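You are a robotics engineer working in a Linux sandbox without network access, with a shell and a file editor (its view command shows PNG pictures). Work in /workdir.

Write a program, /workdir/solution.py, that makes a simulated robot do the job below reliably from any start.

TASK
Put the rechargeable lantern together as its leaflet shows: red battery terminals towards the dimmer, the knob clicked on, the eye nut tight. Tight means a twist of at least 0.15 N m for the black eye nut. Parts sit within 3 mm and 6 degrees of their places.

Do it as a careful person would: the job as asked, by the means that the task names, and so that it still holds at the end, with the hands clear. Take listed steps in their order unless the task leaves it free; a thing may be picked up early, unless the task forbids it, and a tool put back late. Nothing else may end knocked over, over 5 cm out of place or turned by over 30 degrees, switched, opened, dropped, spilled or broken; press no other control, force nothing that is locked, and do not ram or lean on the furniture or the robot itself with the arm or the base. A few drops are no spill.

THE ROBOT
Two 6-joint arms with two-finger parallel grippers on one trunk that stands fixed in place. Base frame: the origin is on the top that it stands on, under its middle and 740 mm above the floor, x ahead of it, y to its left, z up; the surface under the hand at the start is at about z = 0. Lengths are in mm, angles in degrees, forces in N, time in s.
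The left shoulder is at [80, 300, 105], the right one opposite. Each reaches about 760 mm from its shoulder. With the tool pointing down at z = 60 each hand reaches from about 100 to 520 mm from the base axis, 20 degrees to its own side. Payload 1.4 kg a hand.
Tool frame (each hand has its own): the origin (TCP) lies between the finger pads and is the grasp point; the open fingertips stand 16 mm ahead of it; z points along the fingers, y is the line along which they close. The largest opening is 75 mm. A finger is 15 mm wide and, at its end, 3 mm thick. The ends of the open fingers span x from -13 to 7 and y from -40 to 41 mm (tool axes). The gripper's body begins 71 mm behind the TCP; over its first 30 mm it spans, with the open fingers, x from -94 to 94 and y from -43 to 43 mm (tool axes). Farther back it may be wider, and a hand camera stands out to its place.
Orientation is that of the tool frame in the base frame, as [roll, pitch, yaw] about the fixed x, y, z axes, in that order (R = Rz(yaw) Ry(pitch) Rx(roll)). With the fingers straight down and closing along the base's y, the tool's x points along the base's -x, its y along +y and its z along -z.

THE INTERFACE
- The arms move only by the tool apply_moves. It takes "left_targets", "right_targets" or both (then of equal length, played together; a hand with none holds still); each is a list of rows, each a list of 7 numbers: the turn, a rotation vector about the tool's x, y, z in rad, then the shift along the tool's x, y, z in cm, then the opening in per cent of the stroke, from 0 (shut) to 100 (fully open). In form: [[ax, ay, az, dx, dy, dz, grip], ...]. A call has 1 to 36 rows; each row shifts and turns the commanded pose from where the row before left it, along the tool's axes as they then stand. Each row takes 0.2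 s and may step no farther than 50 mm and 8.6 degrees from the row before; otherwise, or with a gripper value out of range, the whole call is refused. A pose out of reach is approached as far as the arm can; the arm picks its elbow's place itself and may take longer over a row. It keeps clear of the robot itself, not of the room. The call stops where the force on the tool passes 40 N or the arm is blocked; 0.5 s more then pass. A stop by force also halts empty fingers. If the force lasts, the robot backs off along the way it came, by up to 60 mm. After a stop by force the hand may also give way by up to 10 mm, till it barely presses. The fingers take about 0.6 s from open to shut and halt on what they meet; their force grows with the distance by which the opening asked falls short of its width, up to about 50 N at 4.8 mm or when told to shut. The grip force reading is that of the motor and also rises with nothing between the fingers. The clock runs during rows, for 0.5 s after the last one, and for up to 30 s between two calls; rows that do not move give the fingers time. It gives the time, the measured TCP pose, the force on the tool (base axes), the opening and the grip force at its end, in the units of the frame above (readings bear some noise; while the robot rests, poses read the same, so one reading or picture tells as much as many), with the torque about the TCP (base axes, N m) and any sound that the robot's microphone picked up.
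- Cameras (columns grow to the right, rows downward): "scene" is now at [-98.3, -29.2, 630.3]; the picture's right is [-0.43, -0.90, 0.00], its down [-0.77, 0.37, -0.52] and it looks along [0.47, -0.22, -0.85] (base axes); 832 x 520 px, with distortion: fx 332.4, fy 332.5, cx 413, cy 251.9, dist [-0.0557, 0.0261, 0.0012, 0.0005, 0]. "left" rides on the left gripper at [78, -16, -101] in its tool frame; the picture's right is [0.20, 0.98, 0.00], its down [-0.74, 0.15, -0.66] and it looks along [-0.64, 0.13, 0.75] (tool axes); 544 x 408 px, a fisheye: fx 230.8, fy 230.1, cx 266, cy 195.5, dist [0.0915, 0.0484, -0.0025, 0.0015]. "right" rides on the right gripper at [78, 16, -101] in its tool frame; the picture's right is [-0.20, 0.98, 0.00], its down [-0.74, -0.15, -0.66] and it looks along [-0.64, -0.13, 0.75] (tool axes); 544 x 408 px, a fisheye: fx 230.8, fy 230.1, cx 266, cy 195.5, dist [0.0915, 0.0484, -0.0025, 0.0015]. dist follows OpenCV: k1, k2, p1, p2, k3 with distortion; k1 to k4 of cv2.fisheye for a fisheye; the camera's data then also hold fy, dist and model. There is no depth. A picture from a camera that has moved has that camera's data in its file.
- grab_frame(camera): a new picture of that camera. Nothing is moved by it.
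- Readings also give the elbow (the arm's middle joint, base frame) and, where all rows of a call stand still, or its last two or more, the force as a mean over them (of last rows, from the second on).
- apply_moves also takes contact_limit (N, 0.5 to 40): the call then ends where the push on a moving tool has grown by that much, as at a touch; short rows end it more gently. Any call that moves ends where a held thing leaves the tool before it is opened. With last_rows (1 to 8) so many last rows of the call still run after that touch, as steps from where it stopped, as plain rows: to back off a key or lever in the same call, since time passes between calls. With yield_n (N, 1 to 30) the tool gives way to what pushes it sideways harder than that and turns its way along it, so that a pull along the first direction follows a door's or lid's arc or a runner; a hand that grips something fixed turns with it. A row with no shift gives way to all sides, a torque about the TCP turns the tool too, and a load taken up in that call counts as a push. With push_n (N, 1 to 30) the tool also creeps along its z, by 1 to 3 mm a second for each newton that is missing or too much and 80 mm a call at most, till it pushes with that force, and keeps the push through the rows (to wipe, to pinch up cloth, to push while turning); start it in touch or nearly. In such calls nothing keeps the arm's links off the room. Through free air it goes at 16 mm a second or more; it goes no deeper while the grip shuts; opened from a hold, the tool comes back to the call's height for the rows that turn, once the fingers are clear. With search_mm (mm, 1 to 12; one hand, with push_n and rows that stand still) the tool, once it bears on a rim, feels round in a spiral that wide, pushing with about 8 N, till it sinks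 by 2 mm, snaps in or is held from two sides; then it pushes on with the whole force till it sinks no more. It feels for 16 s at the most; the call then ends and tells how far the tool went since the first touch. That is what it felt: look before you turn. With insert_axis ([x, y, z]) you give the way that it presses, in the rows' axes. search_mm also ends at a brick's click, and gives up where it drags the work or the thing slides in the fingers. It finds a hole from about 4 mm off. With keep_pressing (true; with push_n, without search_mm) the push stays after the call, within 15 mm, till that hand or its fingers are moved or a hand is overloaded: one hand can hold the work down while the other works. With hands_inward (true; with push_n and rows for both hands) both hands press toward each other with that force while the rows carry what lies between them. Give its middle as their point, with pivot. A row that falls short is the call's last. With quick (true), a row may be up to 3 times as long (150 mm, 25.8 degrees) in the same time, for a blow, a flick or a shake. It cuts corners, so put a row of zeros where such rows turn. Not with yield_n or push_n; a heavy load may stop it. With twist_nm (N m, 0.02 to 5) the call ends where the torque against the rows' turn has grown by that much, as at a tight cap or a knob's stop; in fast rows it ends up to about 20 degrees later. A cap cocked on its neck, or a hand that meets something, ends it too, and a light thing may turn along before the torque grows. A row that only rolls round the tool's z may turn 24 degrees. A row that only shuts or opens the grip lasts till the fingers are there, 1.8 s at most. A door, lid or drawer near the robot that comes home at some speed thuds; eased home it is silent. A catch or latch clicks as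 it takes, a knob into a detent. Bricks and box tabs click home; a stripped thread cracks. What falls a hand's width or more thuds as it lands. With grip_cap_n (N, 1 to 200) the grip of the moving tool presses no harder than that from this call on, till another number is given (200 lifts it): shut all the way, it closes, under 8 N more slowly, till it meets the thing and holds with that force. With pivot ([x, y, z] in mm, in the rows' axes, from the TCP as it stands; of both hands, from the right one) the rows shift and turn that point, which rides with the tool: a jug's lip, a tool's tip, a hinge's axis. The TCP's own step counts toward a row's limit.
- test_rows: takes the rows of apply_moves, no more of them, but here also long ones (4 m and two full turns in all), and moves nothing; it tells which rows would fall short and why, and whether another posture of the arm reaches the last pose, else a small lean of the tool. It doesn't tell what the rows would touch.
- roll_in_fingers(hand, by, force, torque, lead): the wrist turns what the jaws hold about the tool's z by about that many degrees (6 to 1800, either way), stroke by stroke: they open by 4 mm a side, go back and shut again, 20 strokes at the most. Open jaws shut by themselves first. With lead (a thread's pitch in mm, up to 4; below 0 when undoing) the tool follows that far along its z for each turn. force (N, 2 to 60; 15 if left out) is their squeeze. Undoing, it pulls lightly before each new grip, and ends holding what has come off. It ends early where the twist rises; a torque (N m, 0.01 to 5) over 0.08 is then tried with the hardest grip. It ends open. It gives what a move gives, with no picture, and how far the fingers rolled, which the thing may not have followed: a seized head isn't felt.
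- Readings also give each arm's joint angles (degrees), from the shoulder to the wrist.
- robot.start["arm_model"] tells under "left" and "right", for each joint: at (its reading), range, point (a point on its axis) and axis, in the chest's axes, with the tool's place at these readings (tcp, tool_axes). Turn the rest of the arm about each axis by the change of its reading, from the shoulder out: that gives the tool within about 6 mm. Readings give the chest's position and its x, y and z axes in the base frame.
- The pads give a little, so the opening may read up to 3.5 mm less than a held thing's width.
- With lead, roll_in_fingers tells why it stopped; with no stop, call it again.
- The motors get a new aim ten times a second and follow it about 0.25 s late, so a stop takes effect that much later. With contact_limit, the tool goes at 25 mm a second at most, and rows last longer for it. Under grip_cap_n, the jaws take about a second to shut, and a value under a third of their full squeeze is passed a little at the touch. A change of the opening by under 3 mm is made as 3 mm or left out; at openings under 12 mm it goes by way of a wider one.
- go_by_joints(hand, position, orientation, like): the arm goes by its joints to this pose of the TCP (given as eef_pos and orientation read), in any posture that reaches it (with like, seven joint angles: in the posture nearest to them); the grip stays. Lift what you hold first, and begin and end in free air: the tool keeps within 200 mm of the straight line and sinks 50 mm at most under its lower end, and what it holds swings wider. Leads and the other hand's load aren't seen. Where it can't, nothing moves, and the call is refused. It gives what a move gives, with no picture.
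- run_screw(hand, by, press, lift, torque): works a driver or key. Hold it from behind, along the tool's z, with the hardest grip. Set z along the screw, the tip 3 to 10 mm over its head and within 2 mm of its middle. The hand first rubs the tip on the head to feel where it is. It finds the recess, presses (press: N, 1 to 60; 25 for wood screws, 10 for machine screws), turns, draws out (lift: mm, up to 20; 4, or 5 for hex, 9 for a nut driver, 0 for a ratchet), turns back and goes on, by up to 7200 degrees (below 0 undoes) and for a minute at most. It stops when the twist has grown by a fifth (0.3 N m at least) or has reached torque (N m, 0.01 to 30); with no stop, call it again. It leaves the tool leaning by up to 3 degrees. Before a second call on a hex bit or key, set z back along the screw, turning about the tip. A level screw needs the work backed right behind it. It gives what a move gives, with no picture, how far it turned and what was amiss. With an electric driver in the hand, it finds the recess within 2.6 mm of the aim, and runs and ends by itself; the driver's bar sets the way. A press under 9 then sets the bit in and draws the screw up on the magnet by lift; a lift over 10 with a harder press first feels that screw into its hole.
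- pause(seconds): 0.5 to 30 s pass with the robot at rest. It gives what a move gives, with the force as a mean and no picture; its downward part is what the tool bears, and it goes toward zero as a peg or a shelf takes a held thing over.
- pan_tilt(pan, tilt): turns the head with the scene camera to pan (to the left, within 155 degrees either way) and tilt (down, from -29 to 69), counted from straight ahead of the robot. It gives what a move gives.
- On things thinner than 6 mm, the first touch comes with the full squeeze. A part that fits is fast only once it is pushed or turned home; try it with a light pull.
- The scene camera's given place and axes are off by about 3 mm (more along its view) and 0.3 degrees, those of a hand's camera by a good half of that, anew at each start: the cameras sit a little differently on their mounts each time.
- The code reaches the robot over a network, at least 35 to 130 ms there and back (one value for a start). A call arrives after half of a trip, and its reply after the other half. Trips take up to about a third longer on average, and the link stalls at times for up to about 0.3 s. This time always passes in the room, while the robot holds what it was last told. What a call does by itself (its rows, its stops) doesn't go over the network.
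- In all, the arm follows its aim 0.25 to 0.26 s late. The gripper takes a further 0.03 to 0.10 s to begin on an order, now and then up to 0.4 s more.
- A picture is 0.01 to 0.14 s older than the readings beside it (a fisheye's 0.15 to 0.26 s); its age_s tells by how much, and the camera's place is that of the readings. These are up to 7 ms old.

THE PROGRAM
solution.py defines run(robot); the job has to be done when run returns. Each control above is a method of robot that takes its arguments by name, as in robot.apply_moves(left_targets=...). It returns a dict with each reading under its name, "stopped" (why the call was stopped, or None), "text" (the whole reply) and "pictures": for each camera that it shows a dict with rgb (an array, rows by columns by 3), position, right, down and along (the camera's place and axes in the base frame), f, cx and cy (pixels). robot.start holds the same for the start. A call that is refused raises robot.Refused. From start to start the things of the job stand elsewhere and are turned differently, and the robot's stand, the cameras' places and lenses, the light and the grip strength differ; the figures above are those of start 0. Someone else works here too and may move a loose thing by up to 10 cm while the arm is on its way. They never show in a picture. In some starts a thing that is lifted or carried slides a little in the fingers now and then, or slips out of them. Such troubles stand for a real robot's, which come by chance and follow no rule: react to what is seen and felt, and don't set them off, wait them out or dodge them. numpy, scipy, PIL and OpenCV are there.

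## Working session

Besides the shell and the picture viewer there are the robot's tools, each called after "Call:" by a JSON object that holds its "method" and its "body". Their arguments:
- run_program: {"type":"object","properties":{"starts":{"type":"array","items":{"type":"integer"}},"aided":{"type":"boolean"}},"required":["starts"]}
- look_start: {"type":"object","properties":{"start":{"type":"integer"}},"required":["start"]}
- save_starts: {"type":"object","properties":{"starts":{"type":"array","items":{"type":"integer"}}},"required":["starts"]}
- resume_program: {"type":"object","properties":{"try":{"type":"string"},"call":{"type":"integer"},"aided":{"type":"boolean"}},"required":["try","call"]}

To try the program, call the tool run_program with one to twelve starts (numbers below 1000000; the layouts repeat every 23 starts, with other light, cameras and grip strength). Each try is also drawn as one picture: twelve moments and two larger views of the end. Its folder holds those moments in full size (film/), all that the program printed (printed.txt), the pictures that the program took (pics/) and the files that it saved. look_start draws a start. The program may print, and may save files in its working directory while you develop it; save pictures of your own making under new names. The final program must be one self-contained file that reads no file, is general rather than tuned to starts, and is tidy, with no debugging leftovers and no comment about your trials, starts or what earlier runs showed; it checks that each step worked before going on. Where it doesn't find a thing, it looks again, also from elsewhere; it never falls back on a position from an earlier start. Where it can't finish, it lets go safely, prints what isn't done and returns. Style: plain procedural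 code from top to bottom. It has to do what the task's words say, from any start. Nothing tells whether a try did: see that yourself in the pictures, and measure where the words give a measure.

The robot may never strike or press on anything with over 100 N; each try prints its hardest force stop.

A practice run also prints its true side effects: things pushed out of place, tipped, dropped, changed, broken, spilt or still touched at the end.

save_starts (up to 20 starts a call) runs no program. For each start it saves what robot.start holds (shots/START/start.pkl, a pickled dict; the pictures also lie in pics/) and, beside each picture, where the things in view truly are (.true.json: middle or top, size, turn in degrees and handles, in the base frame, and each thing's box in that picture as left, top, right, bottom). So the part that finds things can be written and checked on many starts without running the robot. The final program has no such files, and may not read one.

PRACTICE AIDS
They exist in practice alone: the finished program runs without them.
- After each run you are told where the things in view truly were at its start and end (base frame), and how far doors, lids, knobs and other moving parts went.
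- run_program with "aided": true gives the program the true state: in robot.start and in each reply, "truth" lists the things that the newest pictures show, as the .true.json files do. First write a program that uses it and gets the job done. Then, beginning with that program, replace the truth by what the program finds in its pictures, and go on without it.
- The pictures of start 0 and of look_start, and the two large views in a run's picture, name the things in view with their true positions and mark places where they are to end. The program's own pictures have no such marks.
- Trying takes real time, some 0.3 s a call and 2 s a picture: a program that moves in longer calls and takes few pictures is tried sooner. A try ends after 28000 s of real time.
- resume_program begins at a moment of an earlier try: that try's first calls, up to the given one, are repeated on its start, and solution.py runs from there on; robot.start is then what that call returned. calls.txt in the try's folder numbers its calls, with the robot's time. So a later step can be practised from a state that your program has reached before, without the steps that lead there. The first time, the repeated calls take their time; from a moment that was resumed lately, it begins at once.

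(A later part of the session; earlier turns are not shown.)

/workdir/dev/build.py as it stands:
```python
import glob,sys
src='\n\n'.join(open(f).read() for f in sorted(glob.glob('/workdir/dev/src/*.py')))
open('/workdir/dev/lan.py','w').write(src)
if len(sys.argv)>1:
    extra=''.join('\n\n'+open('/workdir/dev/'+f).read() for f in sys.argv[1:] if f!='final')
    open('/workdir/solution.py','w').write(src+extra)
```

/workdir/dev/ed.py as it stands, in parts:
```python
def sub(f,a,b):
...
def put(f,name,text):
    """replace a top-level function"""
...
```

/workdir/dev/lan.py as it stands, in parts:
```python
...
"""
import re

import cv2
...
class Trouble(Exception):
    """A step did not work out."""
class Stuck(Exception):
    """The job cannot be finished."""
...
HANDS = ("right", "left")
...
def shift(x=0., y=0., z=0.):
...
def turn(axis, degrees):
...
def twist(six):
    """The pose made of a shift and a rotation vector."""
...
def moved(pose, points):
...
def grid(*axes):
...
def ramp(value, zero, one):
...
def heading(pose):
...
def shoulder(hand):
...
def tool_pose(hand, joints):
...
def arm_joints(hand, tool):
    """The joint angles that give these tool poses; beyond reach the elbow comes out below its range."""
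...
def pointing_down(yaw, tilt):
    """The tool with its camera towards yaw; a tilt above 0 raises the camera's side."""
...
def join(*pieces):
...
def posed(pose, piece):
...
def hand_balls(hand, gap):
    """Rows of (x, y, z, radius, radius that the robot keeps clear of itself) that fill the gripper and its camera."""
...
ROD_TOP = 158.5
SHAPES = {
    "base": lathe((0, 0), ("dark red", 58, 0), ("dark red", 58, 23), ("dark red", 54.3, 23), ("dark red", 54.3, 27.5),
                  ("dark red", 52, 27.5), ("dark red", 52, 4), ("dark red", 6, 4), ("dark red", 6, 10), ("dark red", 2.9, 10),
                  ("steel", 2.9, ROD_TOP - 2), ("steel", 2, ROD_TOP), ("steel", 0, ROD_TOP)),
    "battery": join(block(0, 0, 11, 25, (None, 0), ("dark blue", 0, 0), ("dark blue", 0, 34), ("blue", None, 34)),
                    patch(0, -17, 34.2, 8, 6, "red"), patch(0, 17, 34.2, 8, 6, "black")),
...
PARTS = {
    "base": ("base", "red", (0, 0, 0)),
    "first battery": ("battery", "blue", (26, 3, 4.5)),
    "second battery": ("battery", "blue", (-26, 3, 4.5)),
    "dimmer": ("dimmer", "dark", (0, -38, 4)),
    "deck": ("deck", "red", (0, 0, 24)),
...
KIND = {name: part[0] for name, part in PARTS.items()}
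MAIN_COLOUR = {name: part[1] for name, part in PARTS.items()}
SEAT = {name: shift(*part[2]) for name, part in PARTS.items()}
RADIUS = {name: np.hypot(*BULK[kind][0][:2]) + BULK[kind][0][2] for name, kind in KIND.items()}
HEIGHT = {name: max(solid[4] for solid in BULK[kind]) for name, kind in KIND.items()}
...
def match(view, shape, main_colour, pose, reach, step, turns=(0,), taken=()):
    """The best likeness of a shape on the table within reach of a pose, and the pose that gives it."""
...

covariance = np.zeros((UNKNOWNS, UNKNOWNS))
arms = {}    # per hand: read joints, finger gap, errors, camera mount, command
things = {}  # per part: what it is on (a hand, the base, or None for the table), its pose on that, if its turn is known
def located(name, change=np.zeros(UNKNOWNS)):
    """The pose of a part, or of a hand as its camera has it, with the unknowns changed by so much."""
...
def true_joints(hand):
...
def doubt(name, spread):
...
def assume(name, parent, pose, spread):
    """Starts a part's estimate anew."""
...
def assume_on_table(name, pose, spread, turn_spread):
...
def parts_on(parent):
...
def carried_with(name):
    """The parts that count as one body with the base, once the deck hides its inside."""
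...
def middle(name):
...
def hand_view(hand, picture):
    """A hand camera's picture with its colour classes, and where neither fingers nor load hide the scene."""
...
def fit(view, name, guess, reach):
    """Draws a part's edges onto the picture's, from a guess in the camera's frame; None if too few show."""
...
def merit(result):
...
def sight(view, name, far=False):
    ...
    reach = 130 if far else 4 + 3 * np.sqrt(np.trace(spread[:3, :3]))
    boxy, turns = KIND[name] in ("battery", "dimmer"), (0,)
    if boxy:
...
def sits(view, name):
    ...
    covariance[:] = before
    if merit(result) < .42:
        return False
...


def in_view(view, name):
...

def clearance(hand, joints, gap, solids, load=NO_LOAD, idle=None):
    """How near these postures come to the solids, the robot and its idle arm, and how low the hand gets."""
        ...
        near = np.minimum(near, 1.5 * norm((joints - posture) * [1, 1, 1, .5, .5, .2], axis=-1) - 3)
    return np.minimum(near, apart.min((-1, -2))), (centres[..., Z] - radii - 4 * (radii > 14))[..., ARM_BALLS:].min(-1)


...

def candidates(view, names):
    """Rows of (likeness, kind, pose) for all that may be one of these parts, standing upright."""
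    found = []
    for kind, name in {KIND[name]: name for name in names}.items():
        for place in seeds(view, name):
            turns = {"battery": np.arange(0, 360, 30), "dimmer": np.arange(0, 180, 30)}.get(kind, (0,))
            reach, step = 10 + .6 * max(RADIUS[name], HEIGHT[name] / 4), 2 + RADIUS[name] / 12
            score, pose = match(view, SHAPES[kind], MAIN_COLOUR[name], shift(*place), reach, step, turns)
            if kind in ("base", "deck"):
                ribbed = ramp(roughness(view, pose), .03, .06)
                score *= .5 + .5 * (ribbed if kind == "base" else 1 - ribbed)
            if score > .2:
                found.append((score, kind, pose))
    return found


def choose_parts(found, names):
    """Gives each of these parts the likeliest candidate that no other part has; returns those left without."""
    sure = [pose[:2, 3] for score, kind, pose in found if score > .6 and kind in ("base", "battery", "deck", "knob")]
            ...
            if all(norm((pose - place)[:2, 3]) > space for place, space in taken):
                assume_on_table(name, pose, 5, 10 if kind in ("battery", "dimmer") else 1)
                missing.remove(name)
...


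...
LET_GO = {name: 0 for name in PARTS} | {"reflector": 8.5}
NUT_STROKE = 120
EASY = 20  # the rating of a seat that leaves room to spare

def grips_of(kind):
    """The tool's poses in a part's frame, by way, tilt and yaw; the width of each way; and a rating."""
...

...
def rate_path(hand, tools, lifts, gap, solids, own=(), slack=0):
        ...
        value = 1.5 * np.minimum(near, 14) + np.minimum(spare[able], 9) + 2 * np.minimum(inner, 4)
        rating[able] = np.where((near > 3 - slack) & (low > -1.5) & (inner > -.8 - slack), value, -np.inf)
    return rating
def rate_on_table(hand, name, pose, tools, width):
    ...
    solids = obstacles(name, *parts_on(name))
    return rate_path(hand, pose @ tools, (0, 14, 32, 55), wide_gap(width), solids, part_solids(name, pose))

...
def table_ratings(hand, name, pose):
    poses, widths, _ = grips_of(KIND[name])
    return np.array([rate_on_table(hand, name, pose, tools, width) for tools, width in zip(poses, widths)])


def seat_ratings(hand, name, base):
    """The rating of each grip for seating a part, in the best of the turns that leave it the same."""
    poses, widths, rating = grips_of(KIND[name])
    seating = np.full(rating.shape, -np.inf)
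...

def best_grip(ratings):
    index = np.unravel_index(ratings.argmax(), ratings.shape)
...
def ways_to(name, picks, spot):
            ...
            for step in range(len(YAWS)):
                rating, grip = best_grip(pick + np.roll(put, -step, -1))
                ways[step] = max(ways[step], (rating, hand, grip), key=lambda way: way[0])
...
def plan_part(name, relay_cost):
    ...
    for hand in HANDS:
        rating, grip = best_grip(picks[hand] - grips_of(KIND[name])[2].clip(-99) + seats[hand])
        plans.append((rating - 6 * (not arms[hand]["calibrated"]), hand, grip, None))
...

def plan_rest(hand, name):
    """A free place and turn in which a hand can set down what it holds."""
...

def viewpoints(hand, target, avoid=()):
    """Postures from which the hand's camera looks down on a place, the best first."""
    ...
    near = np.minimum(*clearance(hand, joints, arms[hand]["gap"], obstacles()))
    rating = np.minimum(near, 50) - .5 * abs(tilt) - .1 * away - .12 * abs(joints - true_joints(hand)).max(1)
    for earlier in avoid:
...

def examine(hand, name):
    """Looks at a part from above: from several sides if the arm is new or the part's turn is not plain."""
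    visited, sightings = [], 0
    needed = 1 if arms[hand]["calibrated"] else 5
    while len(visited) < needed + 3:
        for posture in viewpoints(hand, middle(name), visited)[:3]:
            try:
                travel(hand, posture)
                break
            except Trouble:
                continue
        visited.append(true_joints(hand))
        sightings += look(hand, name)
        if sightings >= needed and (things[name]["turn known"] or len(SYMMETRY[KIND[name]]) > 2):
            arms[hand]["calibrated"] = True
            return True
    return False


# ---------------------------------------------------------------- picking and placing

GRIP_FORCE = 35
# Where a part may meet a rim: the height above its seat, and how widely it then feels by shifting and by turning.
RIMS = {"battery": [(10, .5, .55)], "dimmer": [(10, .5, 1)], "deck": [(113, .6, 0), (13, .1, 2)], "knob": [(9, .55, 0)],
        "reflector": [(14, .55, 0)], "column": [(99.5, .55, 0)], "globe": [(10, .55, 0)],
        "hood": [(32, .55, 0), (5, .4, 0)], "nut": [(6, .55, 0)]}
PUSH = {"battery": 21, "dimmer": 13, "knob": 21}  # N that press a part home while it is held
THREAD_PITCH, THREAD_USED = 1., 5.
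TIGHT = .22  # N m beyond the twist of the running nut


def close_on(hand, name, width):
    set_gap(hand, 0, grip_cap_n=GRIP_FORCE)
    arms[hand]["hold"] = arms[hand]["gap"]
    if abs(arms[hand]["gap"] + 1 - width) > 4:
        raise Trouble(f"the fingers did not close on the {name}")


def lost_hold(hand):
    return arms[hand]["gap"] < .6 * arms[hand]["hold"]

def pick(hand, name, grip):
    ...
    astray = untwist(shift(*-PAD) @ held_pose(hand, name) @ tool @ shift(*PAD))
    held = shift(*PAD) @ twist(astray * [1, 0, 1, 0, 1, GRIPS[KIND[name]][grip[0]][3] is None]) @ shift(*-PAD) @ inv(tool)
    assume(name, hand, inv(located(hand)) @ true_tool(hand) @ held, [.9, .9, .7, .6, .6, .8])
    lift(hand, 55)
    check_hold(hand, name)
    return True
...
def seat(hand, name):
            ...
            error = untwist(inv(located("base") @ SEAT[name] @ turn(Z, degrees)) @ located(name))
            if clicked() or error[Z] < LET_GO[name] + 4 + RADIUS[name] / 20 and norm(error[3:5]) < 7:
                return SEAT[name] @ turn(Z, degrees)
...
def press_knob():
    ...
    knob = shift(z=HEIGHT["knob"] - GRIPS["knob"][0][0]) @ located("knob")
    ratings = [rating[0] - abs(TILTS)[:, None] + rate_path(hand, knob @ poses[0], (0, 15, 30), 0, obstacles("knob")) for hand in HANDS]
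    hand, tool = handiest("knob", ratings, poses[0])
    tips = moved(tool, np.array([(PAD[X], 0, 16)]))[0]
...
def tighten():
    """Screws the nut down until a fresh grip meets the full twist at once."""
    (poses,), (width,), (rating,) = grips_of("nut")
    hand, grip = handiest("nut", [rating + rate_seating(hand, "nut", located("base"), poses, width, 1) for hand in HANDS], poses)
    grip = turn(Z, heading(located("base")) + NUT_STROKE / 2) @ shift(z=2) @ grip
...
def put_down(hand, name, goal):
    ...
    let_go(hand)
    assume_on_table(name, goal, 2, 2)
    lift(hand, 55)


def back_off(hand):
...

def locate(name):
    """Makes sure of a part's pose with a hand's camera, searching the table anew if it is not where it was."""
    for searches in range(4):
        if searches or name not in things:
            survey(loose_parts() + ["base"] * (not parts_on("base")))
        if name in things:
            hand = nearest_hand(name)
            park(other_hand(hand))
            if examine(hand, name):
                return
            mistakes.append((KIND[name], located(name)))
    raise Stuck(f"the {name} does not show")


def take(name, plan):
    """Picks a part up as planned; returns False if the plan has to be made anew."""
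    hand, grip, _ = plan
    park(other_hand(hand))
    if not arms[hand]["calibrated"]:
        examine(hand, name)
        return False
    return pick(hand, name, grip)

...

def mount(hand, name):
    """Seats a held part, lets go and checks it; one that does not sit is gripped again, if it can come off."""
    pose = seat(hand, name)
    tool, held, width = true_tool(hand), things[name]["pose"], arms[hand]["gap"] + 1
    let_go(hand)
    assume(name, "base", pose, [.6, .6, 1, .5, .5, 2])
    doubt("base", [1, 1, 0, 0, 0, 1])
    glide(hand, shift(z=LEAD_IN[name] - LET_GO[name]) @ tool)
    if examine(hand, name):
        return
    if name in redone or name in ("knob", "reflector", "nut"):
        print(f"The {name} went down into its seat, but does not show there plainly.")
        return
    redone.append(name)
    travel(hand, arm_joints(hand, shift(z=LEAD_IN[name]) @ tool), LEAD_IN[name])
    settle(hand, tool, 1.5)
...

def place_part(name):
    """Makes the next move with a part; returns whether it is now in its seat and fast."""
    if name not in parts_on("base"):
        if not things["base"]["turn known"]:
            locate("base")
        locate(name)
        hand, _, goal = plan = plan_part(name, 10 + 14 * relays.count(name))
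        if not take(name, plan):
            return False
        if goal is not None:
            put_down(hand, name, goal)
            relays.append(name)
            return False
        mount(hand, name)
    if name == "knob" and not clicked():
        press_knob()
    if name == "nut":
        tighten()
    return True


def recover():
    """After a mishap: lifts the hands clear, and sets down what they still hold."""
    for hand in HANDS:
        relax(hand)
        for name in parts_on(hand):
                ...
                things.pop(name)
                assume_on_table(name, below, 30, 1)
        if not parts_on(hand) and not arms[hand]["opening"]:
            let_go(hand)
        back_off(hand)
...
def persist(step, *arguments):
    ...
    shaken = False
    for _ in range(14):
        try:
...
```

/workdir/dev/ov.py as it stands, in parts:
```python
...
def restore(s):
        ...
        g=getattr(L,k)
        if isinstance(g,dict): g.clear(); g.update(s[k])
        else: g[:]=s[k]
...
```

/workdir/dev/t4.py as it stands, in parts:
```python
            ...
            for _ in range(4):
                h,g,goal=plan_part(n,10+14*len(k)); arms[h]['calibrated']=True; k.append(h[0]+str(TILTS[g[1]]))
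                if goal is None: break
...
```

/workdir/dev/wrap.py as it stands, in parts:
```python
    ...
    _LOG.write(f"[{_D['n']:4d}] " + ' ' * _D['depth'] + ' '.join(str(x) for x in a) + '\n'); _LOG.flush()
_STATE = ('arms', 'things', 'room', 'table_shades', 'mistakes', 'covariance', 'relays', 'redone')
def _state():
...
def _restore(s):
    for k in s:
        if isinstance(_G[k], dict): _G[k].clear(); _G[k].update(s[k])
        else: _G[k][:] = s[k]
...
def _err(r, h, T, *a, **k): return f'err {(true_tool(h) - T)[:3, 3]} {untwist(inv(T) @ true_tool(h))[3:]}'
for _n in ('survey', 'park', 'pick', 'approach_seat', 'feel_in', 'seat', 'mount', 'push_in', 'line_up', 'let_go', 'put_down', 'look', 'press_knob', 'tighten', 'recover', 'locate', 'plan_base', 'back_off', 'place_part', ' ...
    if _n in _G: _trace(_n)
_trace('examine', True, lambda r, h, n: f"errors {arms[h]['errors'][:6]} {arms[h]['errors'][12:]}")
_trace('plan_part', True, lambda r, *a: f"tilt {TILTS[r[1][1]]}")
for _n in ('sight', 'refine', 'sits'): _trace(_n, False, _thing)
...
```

```bash
cd /workdir/dev; cat > /workdir/tmp/e3.py <<'EOF'
import sys; sys.path.insert(0,'/workdir/dev')
from ed import *
sub('20','''MAIN_COLOUR = {''','''BOXY = [name for name, kind in KIND.items() if kind in ("battery", "dimmer")]
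MAIN_COLOUR = {''')
sub('40','''boxy, turns = KIND[name] in ("battery", "dimmer"), (0,)''','boxy, turns = name in BOXY, (0,)')
sub('40','if merit(result) < .42:','if merit(result) < (.72 if name in BOXY else .45):')
sub('55','10 if kind in ("battery", "dimmer") else 1','10 if name in BOXY else 1')
put('55','candidates','''
def candidates(view, names):
    """Rows of (likeness, kind, pose) for all that may be one of these parts."""
    found = []
    for kind, name in {KIND[name]: name for name in sorted(names, key=fallen.__contains__)}.items():
        for place in seeds(view, name):
            turns = {"battery": np.arange(0, 360, 30), "dimmer": np.arange(0, 180, 30)}.get(kind, (0,))
            reach, step = 10 + .6 * max(RADIUS[name], HEIGHT[name] / 4), 2 + RADIUS[name] / 12
            for rest in rests(name) if name in fallen else [np.eye(4)]:
                score, pose = match(view, posed(rest, SHAPES[kind]), MAIN_COLOUR[name], shift(*place), reach, step, turns)
                if kind in ("base", "deck"):
                    ribbed = ramp(roughness(view, pose), .03, .06)
                    score *= .5 + .5 * (ribbed if kind == "base" else 1 - ribbed)
                if score > .2:
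                    found.append((score, kind, pose @ rest))
                turns = np.arange(0, 360, 40)
    return found
''')
# planning
sub('60','''NUT_STROKE = 120''','''# The heights at which a kind can be held from any side, and how far it may lean when let go and still come to stand.
WAISTS = {"battery": (10, 17, 25), "dimmer": (12, 19), "knob": (8,), "column": (16, 32, 48), "globe": (22, 42, 62), "nut": (8,)}
MOST_LEAN = {"battery": 12, "dimmer": 8, "knob": 20, "nut": 25}
TABLE_LIFTS = (0, 14, 32, 55)
NUT_STROKE = 120''')
sub('60','''    return rate_path(hand, pose @ tools, (0, 14, 32, 55), wide''','''    return rate_path(hand, pose @ tools, TABLE_LIFTS, wide''')
put('60','best_grip','''
def best_grip(name, ratings):
    """The best rating, and its grip as the tool's pose in the part's frame and the row of GRIPS."""
    index = np.unravel_index(ratings.argmax(), ratings.shape)
    return ratings[index], (grips_of(KIND[name])[0][index], GRIPS[KIND[name]][index[0]])
''')
sub('60','best_grip(pick + np.roll','best_grip(name, pick + np.roll')
sub('60','best_grip(picks[hand] -','best_grip(name, picks[hand] -')
sub('60','def grips_of(kind):','@functools.cache\ndef grips_of(kind):')
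sub('10','import re\n','import functools\nimport re\n')
put('60','plan_rest','''
def plan_landing(hand, name, tools, gap, ratings, slack=0):
    """The best (rating, tool, goal) for setting down a part held in one of these ways: upright, or else on its side."""
    leans = np.r_[np.linspace(-1, 1, 7) * (MOST_LEAN.get(KIND[name], 4) + 2 * slack), -90, 90]
    lies = grounded(name, twist(leans[:, None, None] * np.c_[np.zeros((len(tools), 3)), tools[:, :3, Y]]) @ shift(z=-HEIGHT[name] / 2))
    ratings = np.where(lowest(hand, lies @ tools, gap) > -1.5 - slack, ratings - abs(leans)[:, None], -np.inf)
    lean, way = np.unravel_index(np.argsort(-ratings, axis=None)[:min(150, np.isfinite(ratings).sum())], ratings.shape)
    here, best = located(name)[:3, 3], (-np.inf, None, None)
    spots = free_spots(name, lambda places: reach_error(hand, places, 340) + .25 * norm(places - here, axis=1), 18 + HEIGHT[name] / 3)
    for spot in spots[:6] if len(way) else ():
        goals = spot @ turn(Z, YAWS[:, None]) @ lies[lean, way]
        # What lies with its top towards the shoulder is the easiest to stand up next.
        inward = goals[..., :2, Z] @ (shoulder(hand) - spot[:3, 3])[:2] / 25
        total = ratings[lean, way] + inward + rate_path(hand, goals @ tools[way], TABLE_LIFTS, gap, obstacles(name), slack=slack)
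        yaw, choice = np.unravel_index(total.argmax(), total.shape)
        best = max(best, (total.max(), tools[way[choice]], goals[yaw, choice]), key=lambda landing: landing[0])
    return best


def plan_rest(hand, name):
    """A free place and turn in which a hand can set down what it holds."""
    goal = plan_landing(hand, name, inv(held_pose(hand, name))[None], arms[hand]["gap"] + 7, 0, 2.5)[2]
    if goal is None:
        raise Trouble(f"there is no room to set the {name} down")
    return goal


def grips_from_above(name):
    """For each way to hold a part, all the tool's poses in its frame that come from above as it lies now."""
    poses, _, rating = grips_of(KIND[name])
    for way, upright, allowed in zip(GRIPS[KIND[name]], poses, np.isfinite(rating)):
        _, along, width, yaws, _ = way
        heights = WAISTS.get(KIND[name], []) if yaws or name not in BOXY else []
        height, yaw, tilt = grid(heights, yaws or YAWS, np.arange(-180, 180, 5)).T
        tools = np.r_[upright[allowed], shift(0, along, height) @ pointing_down(yaw, tilt) @ shift(*-PAD)]
        up = (located(name) @ tools)[:, Z]
        yield way, tools[(up[:, Z] < -.45) & (abs(up[:, Y]) < (.15 if on_table(name, located(name)) else .75))]


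def way_out(name):
    """How far a part has to be lifted before it can be carried off."""
    on_rod = name in fallen and norm((middle(name) - middle("base"))[:2]) < 10
    return max(TABLE_LIFTS[-1], on_rod * (ROD_TOP + 8 - (located(name) - grounded(name, located(name)))[Z, 3]))


def plan_righting(name):
    """The move (hand, grip, goal) that stands a fallen part up on the table, or turns it over on its way there."""
    lantern = [piece for part in ["base", *parts_on("base")] for piece in part_solids(part, located(part))]
    solids, lifts = obstacles(name, "base", *parts_on("base")), np.linspace(0, 1, 5) ** 1.5 * way_out(name)
    plans = []
    for slack in (0, 2.5):
        for hand in HANDS:
            for way, tools in grips_from_above(name):
                gap, poses = wide_gap(way[2]), located(name) @ tools
                ratings = rate_path(hand, poses, lifts, gap, solids, lantern, slack) + way[4] - 25 * abs(poses[:, Z, Y])
                able = np.argsort(-ratings)[:min(250, np.isfinite(ratings).sum())]
                if len(able):
                    rating, tool, goal = plan_landing(hand, name, tools[able], gap, ratings[able])
                    plans.append((rating - 20 * (not arms[hand]["calibrated"]), hand, (tool, way), goal))
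        if any(np.isfinite(plan[0]) for plan in plans):
            return max(plans, key=lambda plan: plan[0])[1:]
    raise Trouble(f"the {name} cannot be gripped where it has fallen")
''')
sub('60','(low > -1.5) &','(low > -1.5 - slack) &')
sub('50','''def clearance(hand''','''def lowest(hand, tools, gap, load=NO_LOAD):
    """How low the hand and its load get at these poses of the tool."""
    balls = np.r_[hand_balls(hand, gap), load]
    return (tools[..., Z, :3] @ balls[:, :3].T + tools[..., Z, 3:] - balls[:, 3] - 4 * (balls[:, 3] > 14)).min(-1)


def clearance(hand''')
sub('50','(centres[..., Z] - radii - 4 * (radii > 14))[..., ARM_BALLS:].min(-1)','lowest(hand, tool_pose(hand, joints), gap, load)')
sub('60','def viewpoints(hand, target, avoid=()):','def viewpoints(hand, target, avoid, slant):')
sub('60','.5 * abs(tilt) - .1 * away','.5 * abs(tilt - slant) - .1 * away')
# looking
put('80','look','''
def look_round(view, name):
    """Fits what a picture shows besides the named part."""
    for part in sorted(parts_on(None), key=lambda part: -RADIUS[part]):
        if part not in (name, things[name]["on"], *fallen) and in_view(view, part):
            sight(view, part)
    for part in parts_on("base"):
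        if part != name and in_view(view, part) and not carried_with("base"):
            refine(view, part)


def look(hand, name):
    """Takes a picture and fits the named part and others near by; returns whether that one showed."""
    view, body = hand_view(hand, picture(hand)), things[name]["on"] or name
    if name in fallen:
        shown = refine(view, name, 7)
    else:
        shown = sight(view, body) or body == "base" and refine(view, body, 6) or sight(view, body, far=True)
    if name != body:
        shown = sits(view, name)
        if shown:
            refine(view, name, 5)
    look_round(view, name)
    return shown


def visit(hand, target, visited, slant=0):
    """Takes the hand's camera to a new side of a place."""
    for posture in viewpoints(hand, target, visited, slant)[:3]:
        try:
            travel(hand, posture)
            break
        except Trouble:
            continue
    visited.append(true_joints(hand))
''')
put('80','examine','''
def examine(hand, name):
    """Looks at a part from above: from several sides if the arm is new or the part's turn is not plain."""
    visited, sightings = [], 0
    needed = 1 if arms[hand]["calibrated"] else 5
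    while len(visited) < needed + 3:
        visit(hand, middle(name), visited)
        sightings += look(hand, name)
        if sightings >= needed and (things[name]["turn known"] or len(SYMMETRY[KIND[name]]) > 2):
            arms[hand]["calibrated"] = True
            return True
    return False


def home_in(hand, name):
    """Three slanted views of the likeliest place for a part near where it was, and that place."""
    start = place = middle(name)
    visited, views, aims = [], [], []
    while len(views) < 6 and sum(norm(aim - place) < 40 for aim in aims[-3:]) < 3:
        visit(hand, place, visited, -25)
        aims.append(place)
        views.append(hand_view(hand, picture(hand)))
        look_round(views[-1], name)
        weigh_pixels(views[-1], name)
        if len(views) > 1:
            place = likeliest_place(views, name, start)
    return views[-3:], place


def support(hand, views, name, guess):
    """Takes up a guess at where a part is; returns how well its colours and edges then fit these views."""
    assume(name, *guess)
    if agreement(views, strewn(name, 1000), located(name)[None], middle(name))[0] < .03:
        return 0
    anew = (hand_view(hand, view) for view in views)
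    return np.mean([merit(fit(view, name, inv(view["pose"]) @ located(name), 5)) for view in anew])


def search(hand, name):
    """Finds out how a part lies that may have fallen: in its seat, upright on the table or askew; returns whether it showed."""
    before = things[name]["on"], things[name]["pose"], SEATED_SPREAD
    if not arms[hand]["calibrated"]:
        examine(hand, min(set(parts_on(None)) - fallen - {name}, key=lambda part: reach_error(hand, middle(part), 320) - RADIUS[part]))
    assume(name, None, located(name), SEATED_SPREAD)
    views, place = home_in(hand, name)
    proud = 2.5 * (name in ("knob", "nut"))
    seated = "base", shift(z=proud) @ SEAT[name], SEATED_SPREAD + proud * np.eye(6)[Z]
    askew = None, lie_of(views, name, place), [2, 2, 2, 4, 4, 4]
    choice = np.argmax([.5, support(hand, views, name, seated) + .04, support(hand, views, name, askew)])
    assume(name, *[before, seated, askew][choice])
    if not choice:
        return False
    for view in views:
        refine(hand_view(hand, view), name, 5)
    pose = located(name)
    fallen.discard(name)
    things[name].update({"seen": True, "turn known": choice == 1})
    if on_table(name, pose) and pose[Z, Z] > .99:
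        assume_on_table(name, shift(*pose[:2, 3]) @ turn(Z, heading(pose)), 2, 5)
    elif choice == 2:
        fallen.add(name)
    return True
''')
sub('40','''
covariance = np.zeros''','''SEATED_SPREAD = np.array([.6, .6, 1, .5, .5, 2])

covariance = np.zeros''')
put('52','lie_of','''
def lie_of(views, name, place):
    """The pose in which a part lies at a place: still on the table, unless it leans on something."""
    lies = [climb(views, name, place, shift(*place[:2]) @ turn(Z, np.arange(0, 360, 15)) @ rest, [6, 6, 1, 0, 0, 12]) for rest in rests(name)]
    lies = [(score, grounded(name, pose) if on_table(name, pose) else pose) for score, pose in lies]
    if distance(place, obstacles(name)) < np.hypot(RADIUS[name], HEIGHT[name] / 2):
        turns = np.r_[Rotation.random(200, 1).as_rotvec(degrees=True), grid([0], [0], range(0, 360, 20))]
        tumbled = shift(*place) @ twist(np.c_[0 * turns, turns]) @ shift(z=-HEIGHT[name] / 2)
        score, pose = climb(views, name, place, tumbled, [5, 5, 5, 15, 15, 15])
        lies.append((.92 * score, pose))
    return max(lies, key=lambda lie: lie[0])[1]
''')
# handling
sub('85','''    poses, widths, _ = grips_of(KIND[name])
    tool, width, planned = poses[grip], widths[grip[0]], located(name)
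    set_gap(hand, wide_gap(width))
    travel(hand, arm_joints(hand, shift(z=55) @ planned @ tool), 55)
    for height in (25, 0):
        shown = look(hand, name)
''','''    (tool, (_, _, width, yaws, _)), planned, clear = grip, located(name), way_out(name)
    set_gap(hand, wide_gap(width))
    travel(hand, arm_joints(hand, shift(z=clear) @ planned @ tool), clear)
    for height in (25, 0):
        shown = look(hand, name) or name in fallen
''')
sub('85','GRIPS[KIND[name]][grip[0]][3] is None]','yaws is None]')
sub('85','''    lift(hand, 55)
    check_hold''','''    lift(hand, clear)
    check_hold''')
put('85','handiest','''
def handiest(name, ratings):
    """Gets the hand ready that is rated best for a part on the lantern; returns it and its tool's pose."""
    hand = max(HANDS, key=lambda hand: ratings[hand].max() - 12 * (not arms[hand]["calibrated"]))
    rating, (tool, _) = best_grip(name, ratings[hand])
    if not np.isfinite(rating):
        raise Trouble(f"no hand can reach the {name}")
    park(other_hand(hand))
    examine(hand, "base")
    return hand, tool
''')
sub('85','''    ratings = [rating[0] - abs(TILTS)[:, None] + rate_path(hand, knob @ poses[0], (0, 15, 30), 0, obstacles("knob")) for hand in HANDS]
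    hand, tool = handiest("knob", ratings, poses[0])''','''    ratings = {hand: rating - abs(TILTS)[:, None] + rate_path(hand, knob @ poses, (0, 15, 30), 0, obstacles("knob")) for hand in HANDS}
    hand, tool = handiest("knob", ratings)''')
sub('85','''    (poses,), (width,), (rating,) = grips_of("nut")
    hand, grip = handiest("nut", [rating + rate_seating(hand, "nut", located("base"), poses, width, 1) for hand in HANDS], poses)''',
'''    poses, (width,), rating = grips_of("nut")
    hand, grip = handiest("nut", {hand: rating + rate_seating(hand, "nut", located("base"), poses, width, 1) for hand in HANDS})''')
sub('85','''    assume_on_table(name, goal, 2, 2)
''','''    assume_on_table(name, goal, 2, 2)
    if goal[Z, Z] < .999:
        fallen.add(name)
''')
put('90','locate','''
def locate(name):
    """Makes sure of a part's pose with a hand's camera, searching the table anew if it is not where it was."""
    for searches in range(5):
        if searches or name not in things:
            survey(loose_parts() + ["base"] * (not parts_on("base")))
        if name in fallen and name not in things:
            assume_on_table(name, located("base"), 30, 1)
        if name in things:
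            hand = nearest_hand(name)
            park(other_hand(hand))
            if name not in fallen and examine(hand, name):
                return
            if name != "base" and "seen" in things[name]:
                fallen.add(name)
            if name in fallen and search(hand, name) and (name in fallen or things[name]["on"] or examine(hand, name)):
                return
            mistakes.append((KIND[name], located(name)))
        if searches and name != "base":
            fallen.add(name)
    raise Stuck(f"the {name} does not show")
''')
sub('90','''    if not arms[hand]["calibrated"]:
        examine(hand, name)
        return False''','''    if not arms[hand]["calibrated"]:
        (search if name in fallen else examine)(hand, name)
        return False''')
put('90','mount','''
def mount(hand, name):
    """Seats a held part, lets go and checks that it sits."""
    pose = seat(hand, name)
    let_go(hand)
    assume(name, "base", pose, SEATED_SPREAD)
    doubt("base", [1, 1, 0, 0, 0, 1])
    lift(hand, LEAD_IN[name] - LET_GO[name])
    visit(hand, middle(name), [])
    if not (look(hand, name) or redone.count(name) < 2 and search(hand, name)):
        print(f"The {name} went down into its seat, but does not show there plainly.")
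    if name not in parts_on("base"):
        redone.append(name)
        raise Trouble(f"the {name} does not sit right")
''')
put('90','place_part','''
def place_part(name):
    """Makes the next move with a part; returns whether it is now in its seat and fast."""
    if not things["base"]["turn known"]:
        locate("base")
    if name not in parts_on("base"):
        locate(name)
    if name not in parts_on("base"):
        hand, _, goal = plan = plan_righting(name) if name in fallen else plan_part(name, 10 + 14 * relays.count(name))
        if not take(name, plan):
            return False
        if name in fallen:
            put_down(hand, name, plan_rest(hand, name))
            return False
        if goal is not None:
            put_down(hand, name, goal)
            relays.append(name)
            return False
        mount(hand, name)
    if name == "knob" and not clicked():
        press_knob()
    if name == "nut":
        tighten()
    return True
''')
sub('90','''                assume_on_table(name, below, 30, 1)
''','''                assume_on_table(name, below, 30, 1)
                fallen.update({name} - {"base"})
''')
sub('90','for _ in range(14):','for _ in range(18):')
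sub('85','norm(error[3:5]) < 7:','norm(error[3:5]) < 12:')
sub('wrap.py',"'relays', 'redone')","'relays', 'redone', 'fallen')")
sub('wrap.py',"if isinstance(_G[k], dict):","if isinstance(_G[k], (dict, set)):")
sub('ov.py',"if isinstance(g,dict):","if isinstance(g,(dict,set)):")
sub('wrap.py','''_trace('plan_part', True, lambda r, *a: f"tilt {TILTS[r[1][1]]}")''','''def _tilt(T): return f"{np.degrees(np.arctan2(T[2, 0], -T[2, 2])):.0f}/{np.degrees(np.arcsin(T[2, 1].clip(-1, 1))):.0f}"
def _lean(T): return f"{np.degrees(np.arccos(T[2, 2].clip(-1, 1))):.0f}"
_trace('plan_part', True, lambda r, *a: f"tilt {_tilt(r[1][0])}")
_trace('plan_righting', True, lambda r, n: f"tilt {_tilt(located(n) @ r[1][0])} > {_tilt(r[2] @ r[1][0])} lean {_lean(located(n))} > {_lean(r[2])}")
_trace('plan_rest', True, lambda r, h, n: f"lean {_lean(r)}")
_trace('support', False, lambda r, h, v, n, g: f"{r:.2f} {_D.pop('fit', '')}"[:60])
def _tr(n):
    t = [t for t in _D.get('truth', []) if _KN[KIND[n]] in t['name']]
    t = min(t, key=lambda t: norm(np.array(t['centre']) - located(n)[:3, 3]), default=None)
    return f" TRUE {t['centre']} {t['yaw']} {t['tilt']}" if t else ''
_trace('search', True, lambda r, h, n: f"on {things[n]['on']} fallen {n in fallen} mid {moved(located(n), np.array([[0, 0, HEIGHT[n] / 2]]))[0]} lean {_lean(located(n))}" + _tr(n))''')
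EOF
python3 /workdir/tmp/e3.py; python3 build.py; python3 chk.py; python3 -V
```

```text
unused: ['run']
lines 2372 long [1043, 1049, 1274, 1514, 2026, 2141]
Python 3.13.15
```

```bash
cd /workdir/dev; cat > /workdir/tmp/e4.py <<'EOF'
import sys; sys.path.insert(0,'/workdir/dev')
from ed import *
sub('60','''(MOST_LEAN.get(KIND[name], 4) + 2 * slack), -90, 90]''','''(MOST_LEAN[KIND[name]] + 2 * slack), -90, 90] if KIND[name] in WAISTS else np.zeros(1)''')
sub('60','"knob": 20, "nut": 25}','"knob": 20, "column": 3, "globe": 5, "nut": 25}')
sub('60','ratings - abs(leans)[:, None]','ratings - 2 * abs(leans)[:, None]')
sub('80','''in_view(view, part):
            sight(view, part)''','''in_view(view, part):
            (refine if part == "base" and name in fallen else sight)(view, part)''')
put('80','search','''
def search(hand, name):
    """Finds out how a part lies that may have fallen: in its seat, upright on the table or askew; returns whether it showed."""
    before = things[name]["on"], things[name]["pose"], SEATED_SPREAD
    fallen.add(name)
    assume(name, None, located(name), SEATED_SPREAD)
    if not arms[hand]["calibrated"]:
        examine(hand, min(set(parts_on(None)) - fallen, key=lambda part: reach_error(hand, middle(part), 320) - RADIUS[part]))
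    views, place = home_in(hand, name)
    proud = 2.5 * (name in ("knob", "nut"))
    seated = "base", shift(z=proud) @ SEAT[name], SEATED_SPREAD + proud * np.eye(6)[Z]
    askew = None, lie_of(views, name, place), [2, 2, 2, 4, 4, 4]
    choice = np.argmax([.5, support(hand, views, name, seated) + .04, support(hand, views, name, askew)])
    assume(name, *[before, seated, askew][choice])
    if choice:
        for view in views:
            refine(hand_view(hand, view), name, 5)
        things[name].update({"seen": True, "turn known": choice == 1})
    pose = located(name)
    standing = choice and on_table(name, pose) and pose[Z, Z] > .99
    if standing:
        assume_on_table(name, shift(*pose[:2, 3]) @ turn(Z, heading(pose)), 2, 5)
    if standing or things[name]["on"]:
        fallen.remove(name)
    return bool(choice)
''')
sub('t4.py',"k.append(h[0]+str(TILTS[g[1]]))","k.append(h[0]+f'{np.degrees(np.arctan2(g[0][2,0],-g[0][2,2])):.0f}')")
EOF
python3 /workdir/tmp/e4.py; python3 build.py; cat > t6.py <<'EOF'
from t4 import *
rng=np.random.default_rng(int(sys.argv[1]))
tl=lambda T:f"{np.degrees(np.arctan2(T[2,0],-T[2,2])):.0f}"
for s in map(int,sys.argv[2:]):
    left=setup(s); p=plan_base()
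    if p: things['base']['pose']=p[2]
    b=located('base')
    for n in list(PARTS)[1:]:
        if n in left: continue
        if KIND[n] in WAISTS:
            R=rests(n); j=rng.integers(1,len(R)); a=located(n)[:3,3]
            for _ in range(200):
                u=rng.uniform(); pl=a*u+b[:3,3]*(1-u)+rng.normal(size=3)*[40,40,0]
                if distance(pl+[0,0,5],obstacles(n)+ROBOT_SOLIDS)>max(RADIUS[n],HEIGHT[n]/2): break
            things[n]['pose']=shift(*pl)@turn(Z,rng.uniform(0,360))@R[j]; fallen.add(n); k=[]; t0=time.time()
            d=distance(pl+[0,0,5],obstacles(n))
            try:
                for _ in range(5):
                    h,g,goal=plan_righting(n); arms[h]['calibrated']=True
                    k.append(f"{h[0]} {tl(located(n)@g[0])}>{tl(goal@g[0])} lean {np.degrees(np.arccos(goal[2,2].clip(-1,1))):.0f}")
                    things[n]['pose']=goal
                    if goal[2,2]>.8: break
                else: k.append('LOOP')
            except Trouble: k.append('FAIL')
            print(s,n,FALLS[KIND[n]][j-1],[int(norm(pl[:2]-shoulder(h)[:2])) for h in HANDS],f'd{d:.0f}',' | '.join(k),f'{time.time()-t0:.0f}s',flush=True); fallen.clear()
        assume(n,'base',SEAT[n],[1]*6)
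EOF
(timeout 550 python3 t6.py 1 0 1 2 3 4 > /workdir/tmp/a.txt 2>&1 &  timeout 550 python3 t6.py 2 12 13 14 15 19 > /workdir/tmp/b.txt 2>&1; wait); cat /workdir/tmp/a.txt /workdir/tmp/b.txt
```

```text
0 first battery (90, 0) [241, 591] d48 r 40>-50 lean 0 7s
0 second battery (90, 0) [252, 563] d36 r -5>-5 lean 90 | r 40>-50 lean 0 6s
0 dimmer (90, 0) [262, 390] d29 r -40>45 lean 5 0s
0 knob (0, 90) [397, 474] d43 r -0>-0 lean 90 | r 40>-50 lean 0 1s
0 column (0, 90) [275, 691] d33 r -45>45 lean 0 1s
0 globe (0, 90) [477, 787] d54 r 10>10 lean 90 | r -40>50 lean 0 2s
0 nut (0, 128) [376, 658] d46 r 23>-15 lean 90 | r -30>43 lean 17 0s
1 first battery (0, 90) [223, 406] d117 r -30>48 lean 12 1s
1 second battery (0, -90) [198, 582] d72 r -40>46 lean 4 2s
1 dimmer (0, 90) [525, 346] d71 l -50>40 lean 0 1s
1 knob (0, 180) [381, 223] d433 FAIL 0s
1 column (0, 90) [393, 677] d33 FAIL 0s
1 globe (0, 90) [379, 662] d89 r -30>60 lean 0 0s
1 nut (0, 128) [390, 728] d264 r -48>-10 lean 90 | r -50>40 lean 0 1s
2 first battery (180, 0) [496, 765] d220 r -45>45 lean 90 | r 35>-55 lean 0 6s
2 second battery (0, 90) [475, 604] d54 r -45>45 lean 0 1s
2 dimmer (-90, 0) [324, 484] d48 r -45>45 lean 0 1s
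2 knob (0, 180) [355, 525] d13 FAIL 0s
2 column (0, 90) [305, 672] d48 r 30>-60 lean 0 2s
2 globe (0, 90) [477, 675] d86 r -55>35 lean 0 1s
2 nut (0, 90) [307, 670] d44 r -50>40 lean 0 0s
3 first battery (90, 0) [321, 505] d32 r -50>40 lean 0 2s
3 second battery (180, 0) [192, 600] d76 r -50>40 lean 90 | r -50>40 lean 0 2s
3 dimmer (90, 0) [188, 531] d95 l -45>45 lean 0 1s
3 knob (0, 180) [297, 476] d73 FAIL 0s
3 column (0, 90) [313, 689] d44 r -40>50 lean 0 1s
3 globe (0, 90) [453, 775] d64 r -10>-10 lean 90 | r 35>-55 lean 0 2s
3 nut (0, 90) [410, 654] d16 FAIL 0s
4 first battery (-90, 0) [188, 640] d78 r 35>-55 lean 0 5s
4 second battery (-90, 0) [225, 732] d78 r 25>-53 lean 12 2s
4 dimmer (90, 0) [234, 682] d42 r 35>-55 lean 0 1s
4 knob (0, 180) [230, 508] d545 FAIL 0s
4 column (0, 90) [437, 810] d104 r 25>-65 lean 0 2s
4 globe (0, 90) [404, 593] d211 r -5>-5 lean 90 | r 35>-55 lean 0 3s
4 nut (0, 128) [363, 881] d18 FAIL 0s
12 first battery (180, 0) [302, 746] d29 r -45>45 lean 90 | r 35>-55 lean 0 7s
12 second battery (0, -90) [185, 609] d94 r 25>-53 lean 12 1s
12 dimmer (90, 0) [441, 405] d70 r -5>-5 lean 90 | r -45>45 lean 0 2s
12 knob (0, 180) [213, 581] d392 FAIL 0s
12 column (0, 90) [337, 832] d100 r 5>5 lean 90 | r -50>40 lean 0 2s
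12 globe (0, 90) [329, 814] d115 r -55>35 lean 0 1s
12 nut (0, 90) [238, 773] d74 r 25>-48 lean 17 0s
13 first battery (-90, 0) [368, 552] d30 r -50>40 lean 0 3s
13 second battery (-90, 0) [202, 457] d68 r 35>-55 lean 0 8s
13 dimmer (0, -90) [215, 536] d44 r 5>5 lean 90 | r -50>40 lean 0 2s
13 knob (0, 90) [444, 215] d330 l 30>-47 lean 13 1s
13 column (0, 90) [398, 512] d36 l -45>45 lean 0 2s
13 globe (0, 90) [344, 649] d100 r -0>-0 lean 90 | r 40>-50 lean 0 2s
13 nut (0, 128) [420, 674] d187 r -43>-5 lean 90 | r -50>40 lean 0 1s
14 first battery (0, -90) [269, 748] d35 r -50>40 lean 0 1s
14 second battery (0, 90) [255, 730] d51 r 40>-50 lean 0 2s
14 dimmer (0, -90) [392, 613] d39 r -50>-50 lean 90 | l -45>45 lean 0 1s
14 knob (0, 180) [411, 301] d216 FAIL 0s
14 column (0, 90) [466, 844] d440 r -45>45 lean 0 1s
14 globe (0, 90) [356, 732] d474 r 15>-70 lean 5 1s
14 nut (0, 90) [450, 758] d379 r 40>-50 lean 0 1s
15 first battery (90, 0) [302, 545] d99 r 5>5 lean 90 | r 40>-50 lean 0 7s
15 second battery (0, -90) [431, 210] d98 r -45>45 lean 0 2s
15 dimmer (-90, 0) [266, 339] d486 l -35>47 lean 8 1s
15 knob (0, 180) [439, 443] d50 FAIL 0s
15 column (0, 90) [373, 510] d89 r 30>-58 lean 2 1s
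15 globe (0, 90) [329, 613] d112 r 35>-55 lean 0 1s
15 nut (0, 128) [380, 635] d193 r 3>-35 lean 90 | r 40>-50 lean 0 1s
19 first battery (0, 90) [688, 541] d1000 l -50>40 lean 0 0s
19 second battery (0, 90) [429, 324] d72 l 35>-55 lean 0 2s
19 dimmer (90, 0) [448, 392] d109 r 35>-55 lean 0 1s
19 knob (0, 90) [591, 112] d44 l 35>-48 lean 7 0s
19 column (0, 90) [530, 322] d79 l -40>50 lean 0 2s
19 globe (0, 90) [322, 511] d61 r -25>65 lean 0 2s
19 nut (0, 90) [500, 305] d1000 r -50>40 lean 0 1s
```

```bash
cd /workdir/dev; cat > /workdir/tmp/e4.py <<'EOF'
import sys; sys.path.insert(0,'/workdir/dev')
from ed import *
sub('60','''(.15 if on_table(name, located(name)) else .75)''','.75')
sub('60','"knob": (8,),','"knob": (5, 10),')
sub('60','"nut": (8,)}','"nut": (7, 10)}')
sub('60','''    lantern = [piece for part in ["base", *parts_on("base")] for piece in part_solids(part, located(part))]
    solids, lifts = obstacles(name, "base", *parts_on("base")), np.linspace(0, 1, 5) ** 1.5 * way_out(name)
    plans = []''','''    foreign = obstacles(*PARTS)
    own, lifts = obstacles(name)[len(foreign):], np.linspace(0, 1, 5) ** 1.5 * way_out(name)
    plans = []''')
sub('60','gap, solids, lantern, slack)','gap - slack, foreign, own, slack)')
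EOF
python3 /workdir/tmp/e4.py; python3 build.py; (timeout 550 python3 t6.py 1 0 1 2 3 4 5 6 7 8 > /workdir/tmp/a.txt 2>&1 &  timeout 550 python3 t6.py 2 12 13 14 15 19 20 21 22 > /workdir/tmp/b.txt 2>&1; wait); cat /workdir/tmp/a.txt /workdir/tmp/b.txt | grep -E "FAIL|LOOP|180|Err|\|.*\|"; cat /workdir/tmp/a.txt /workdir/tmp/b.txt | wc -l
cat > t7.py <<'EOF'
from ov import *
S=pickle.load(open('/workdir/tmp/fallen.pkl','rb'))
tl=lambda T:f"{np.degrees(np.arctan2(T[2,0],-T[2,2])):.0f}/{np.degrees(np.arcsin(T[2,1])):.0f}"
for s in S:
    name=s['name']
    if s['z'][0]<2: continue
    views=[]
    for n in s['shots']:
        v=view_at(s['run'],n); room['leaflets']=[]; weigh_pixels(v,name); views.append(v)
    room['clutter']=[c for c in room['clutter'] if norm(np.array(c[:2])-s['centre'][:2])>1]
    pose=lie_of(views,name,likeliest_place(views,name,s['where'])); assume(name,None,pose,np.ones(6)); fallen.add(name)
    b=located('base')
    for rot in (0,90,180,270):
      things[name]['pose']=b@turn(Z,rot)@inv(b)@pose
      try:
        h,g,goal=plan_righting(name); o=f"{h[0]} w{g[1][2]} {tl(located(name)@g[0])}>{tl(goal@g[0])} lean {np.degrees(np.arccos(goal[2,2].clip(-1,1))):.0f}"
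      except Trouble: o='FAIL'
      print(s['run'],name,s['tilt'],(inv(b)@located(name))[:3,3].round(),o)
    fallen.clear()
EOF
python3 t7.py
```

```text
1 knob (0, 180) [381, 223] d433 r -50>40 lean 90 | r -0>-0 lean 90 | r -45>38 lean 7 6s
2 first battery (180, 0) [496, 765] d220 r -55>35 lean 90 | r -50>40 lean 0 6s
2 knob (0, 180) [355, 525] d13 r -50>40 lean 90 | r -30>40 lean 20 3s
3 second battery (180, 0) [192, 600] d76 r -50>40 lean 90 | r -45>45 lean 0 2s
3 knob (0, 180) [297, 476] d73 r -50>40 lean 90 | r 35>-42 lean 13 4s
3 nut (0, 90) [410, 654] d16 FAIL 0s
4 knob (0, 180) [230, 508] d545 r -50>40 lean 90 | r 40>-50 lean 0 3s
4 nut (0, 128) [363, 881] d18 FAIL 0s
5 first battery (0, 90) [291, 402] d31 FAIL 0s
12 first battery (180, 0) [302, 746] d29 r -55>35 lean 90 | r -50>40 lean 0 7s
12 knob (0, 180) [213, 581] d392 r -50>40 lean 90 | r 40>-50 lean 0 3s
14 knob (0, 180) [411, 301] d216 l -50>40 lean 90 | l 40>-50 lean 0 3s
15 knob (0, 180) [439, 443] d50 r -50>40 lean 90 | r -35>42 lean 13 2s
20 knob (0, 180) [343, 497] d74 r -50>40 lean 90 | r -45>38 lean 7 3s
21 first battery (0, -90) [334, 601] d32 FAIL 0s
21 second battery (180, 0) [409, 460] d72 r -55>35 lean 90 | r 45>-45 lean 0 6s
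21 knob (0, 180) [373, 348] d162 r -50>40 lean 90 | r 40>-50 lean 0 4s
22 knob (0, 180) [399, 428] d53 r -50>40 lean 90 | r -5>-5 lean 90 | r -45>38 lean 7 4s
118
23_47 first battery 42.0 [-40. -13.  23.] r w22 4/9>45/0 lean 0
23_47 first battery 42.0 [ 13. -40.  23.] l w22 41/-9>-0/0 lean 0
23_47 first battery 42.0 [40. 13. 23.] r w22 45/-9>5/0 lean 0
23_47 first battery 42.0 [-13.  40.  23.] r w22 -0/9>40/0 lean 0
23_104 second battery 62.0 [-43.  -9.  25.] r w22 -9/-1>46/0 lean 4
23_104 second battery 62.0 [  9. -43.  25.] r w22 34/1>-25/0 lean 0
23_104 second battery 62.0 [43.  9. 25.] r w22 -45/1>-15/0 lean 90
23_104 second battery 62.0 [-9. 43. 25.] r w22 30/1>-30/0 lean 0
23_108 first battery 90.0 [-38. -17.  30.] l w50 32/-16>-48/-0 lean 12
23_108 first battery 90.0 [ 17. -38.  30.] r w50 -2/16>0/0 lean 90
23_108 first battery 90.0 [38. 17. 30.] r w50 -7/17>-5/0 lean 90
23_108 first battery 90.0 [-17.  38.  30.] l w50 -43/-17>-45/0 lean 90
23_112 dimmer 0.0 [20. 16.  2.] r w30 -45/-0>-45/0 lean 0
23_112 dimmer 0.0 [-16.  20.   2.] r w30 -45/0>-45/0 lean 0
23_112 dimmer 0.0 [-20. -16.   2.] r w16 -55/0>-55/0 lean 0
23_112 dimmer 0.0 [ 16. -20.   2.] r w16 25/0>25/0 lean 0
```

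```bash
cd /workdir/dev; cat > /workdir/tmp/e4.py <<'EOF'
import sys; sys.path.insert(0,'/workdir/dev')
from ed import *
sub('60','gap - slack, foreign, own, slack)','gap - narrower, foreign, own, slack)')
sub('60','for slack in (0, 2.5):','for slack, narrower in ((0, 0), (1, 5), (2.5, 8)):')
sub('85','''    set_gap(hand, wide_gap(width))
''','''    near = nearness(hand, arm_joints(hand, planned @ tool), wide_gap(width), obstacles(name, *parts_on(name)))
    set_gap(hand, wide_gap(width) + np.clip(2 * near - 1, -8, 0))
''')
sub('60','''    if not np.isfinite(rating):
        raise Trouble(f"no way to bring the {name} to its seat")
    return plan''','''    return plan if np.isfinite(rating) else plan_righting(name)''')
sub('90','''        if name in fallen:
            put_down(hand, name, plan_rest(hand, name))
            return False
        if goal is not None:
            put_down(hand, name, goal)
            relays.append(name)
            return False''','''        if goal is not None:
            put_down(hand, name, plan_rest(hand, name) if name in fallen else goal)
            relays.append(name)
            return False''')
EOF
python3 /workdir/tmp/e4.py; python3 build.py; (timeout 550 python3 t6.py 1 0 1 2 3 4 5 6 7 8 > /workdir/tmp/a.txt 2>&1 &  timeout 550 python3 t6.py 2 12 13 14 15 19 20 21 22 > /workdir/tmp/b.txt 2>&1; wait); cat /workdir/tmp/a.txt /workdir/tmp/b.txt | grep -E "FAIL|LOOP|Err|\|.*\|"
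```

```text
1 knob (0, 180) [381, 223] d433 r -50>40 lean 90 | r -0>-0 lean 90 | r -45>38 lean 7 6s
3 nut (0, 90) [410, 654] d16 FAIL 0s
22 knob (0, 180) [399, 428] d53 r -50>40 lean 90 | r -5>-5 lean 90 | r -45>38 lean 7 3s
```

```bash
cd /workdir/dev; cat > exp_drop.py <<'EOF'
_D['max'] = 1800; _D['tmax'] = 6000
_approach = approach_seat; _dropped = set()
def approach_seat(hand, name):
    rng = _D.setdefault('rng', np.random.default_rng(int(abs(link['robot'].start['right_eef_pos'][0]) * 10)))
    if name not in _dropped:
        _dropped.add(name)
        if rng.uniform() < .6:
            u = rng.uniform(0, 1.25); here = located(name)[:3, 3]
            if u > 1:
                d = _approach(hand, name); glide(hand, shift(*rng.normal(size=2) * 4) @ true_tool(hand))
            else:
                to = here + u * (located('base')[:3, 3] + [0, 0, 170] - here)
                tools = shift(*(to - here)) @ true_tool(hand) @ turn(X, np.array([45, -45, 30, -30, 0]) * (rng.uniform() < .6 and name not in ('column', 'globe')))
                q = arm_joints(hand, tools)
                ok = np.minimum(np.minimum(*clearance(hand, q, arms[hand]['gap'], obstacles(), load_balls(name, held_pose(hand, name)))), joint_room(q)) > 5
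                if ok.any(): travel(hand, q[ok.argmax()])
            _say('DROP', name, located(name)[:3, 3])
            g = arms[hand]['gap']; set_gap(hand, g + 14); lift(hand, 30); set_gap(hand, 0, grip_cap_n=35)
            raise Trouble('practice drop')
    return _approach(hand, name)
def tighten(): pass
EOF
python3 build.py wrap.py exp_drop.py; python3 -c "import ast;ast.parse(open('/workdir/solution.py').read())"
```

```text
(no output)
```

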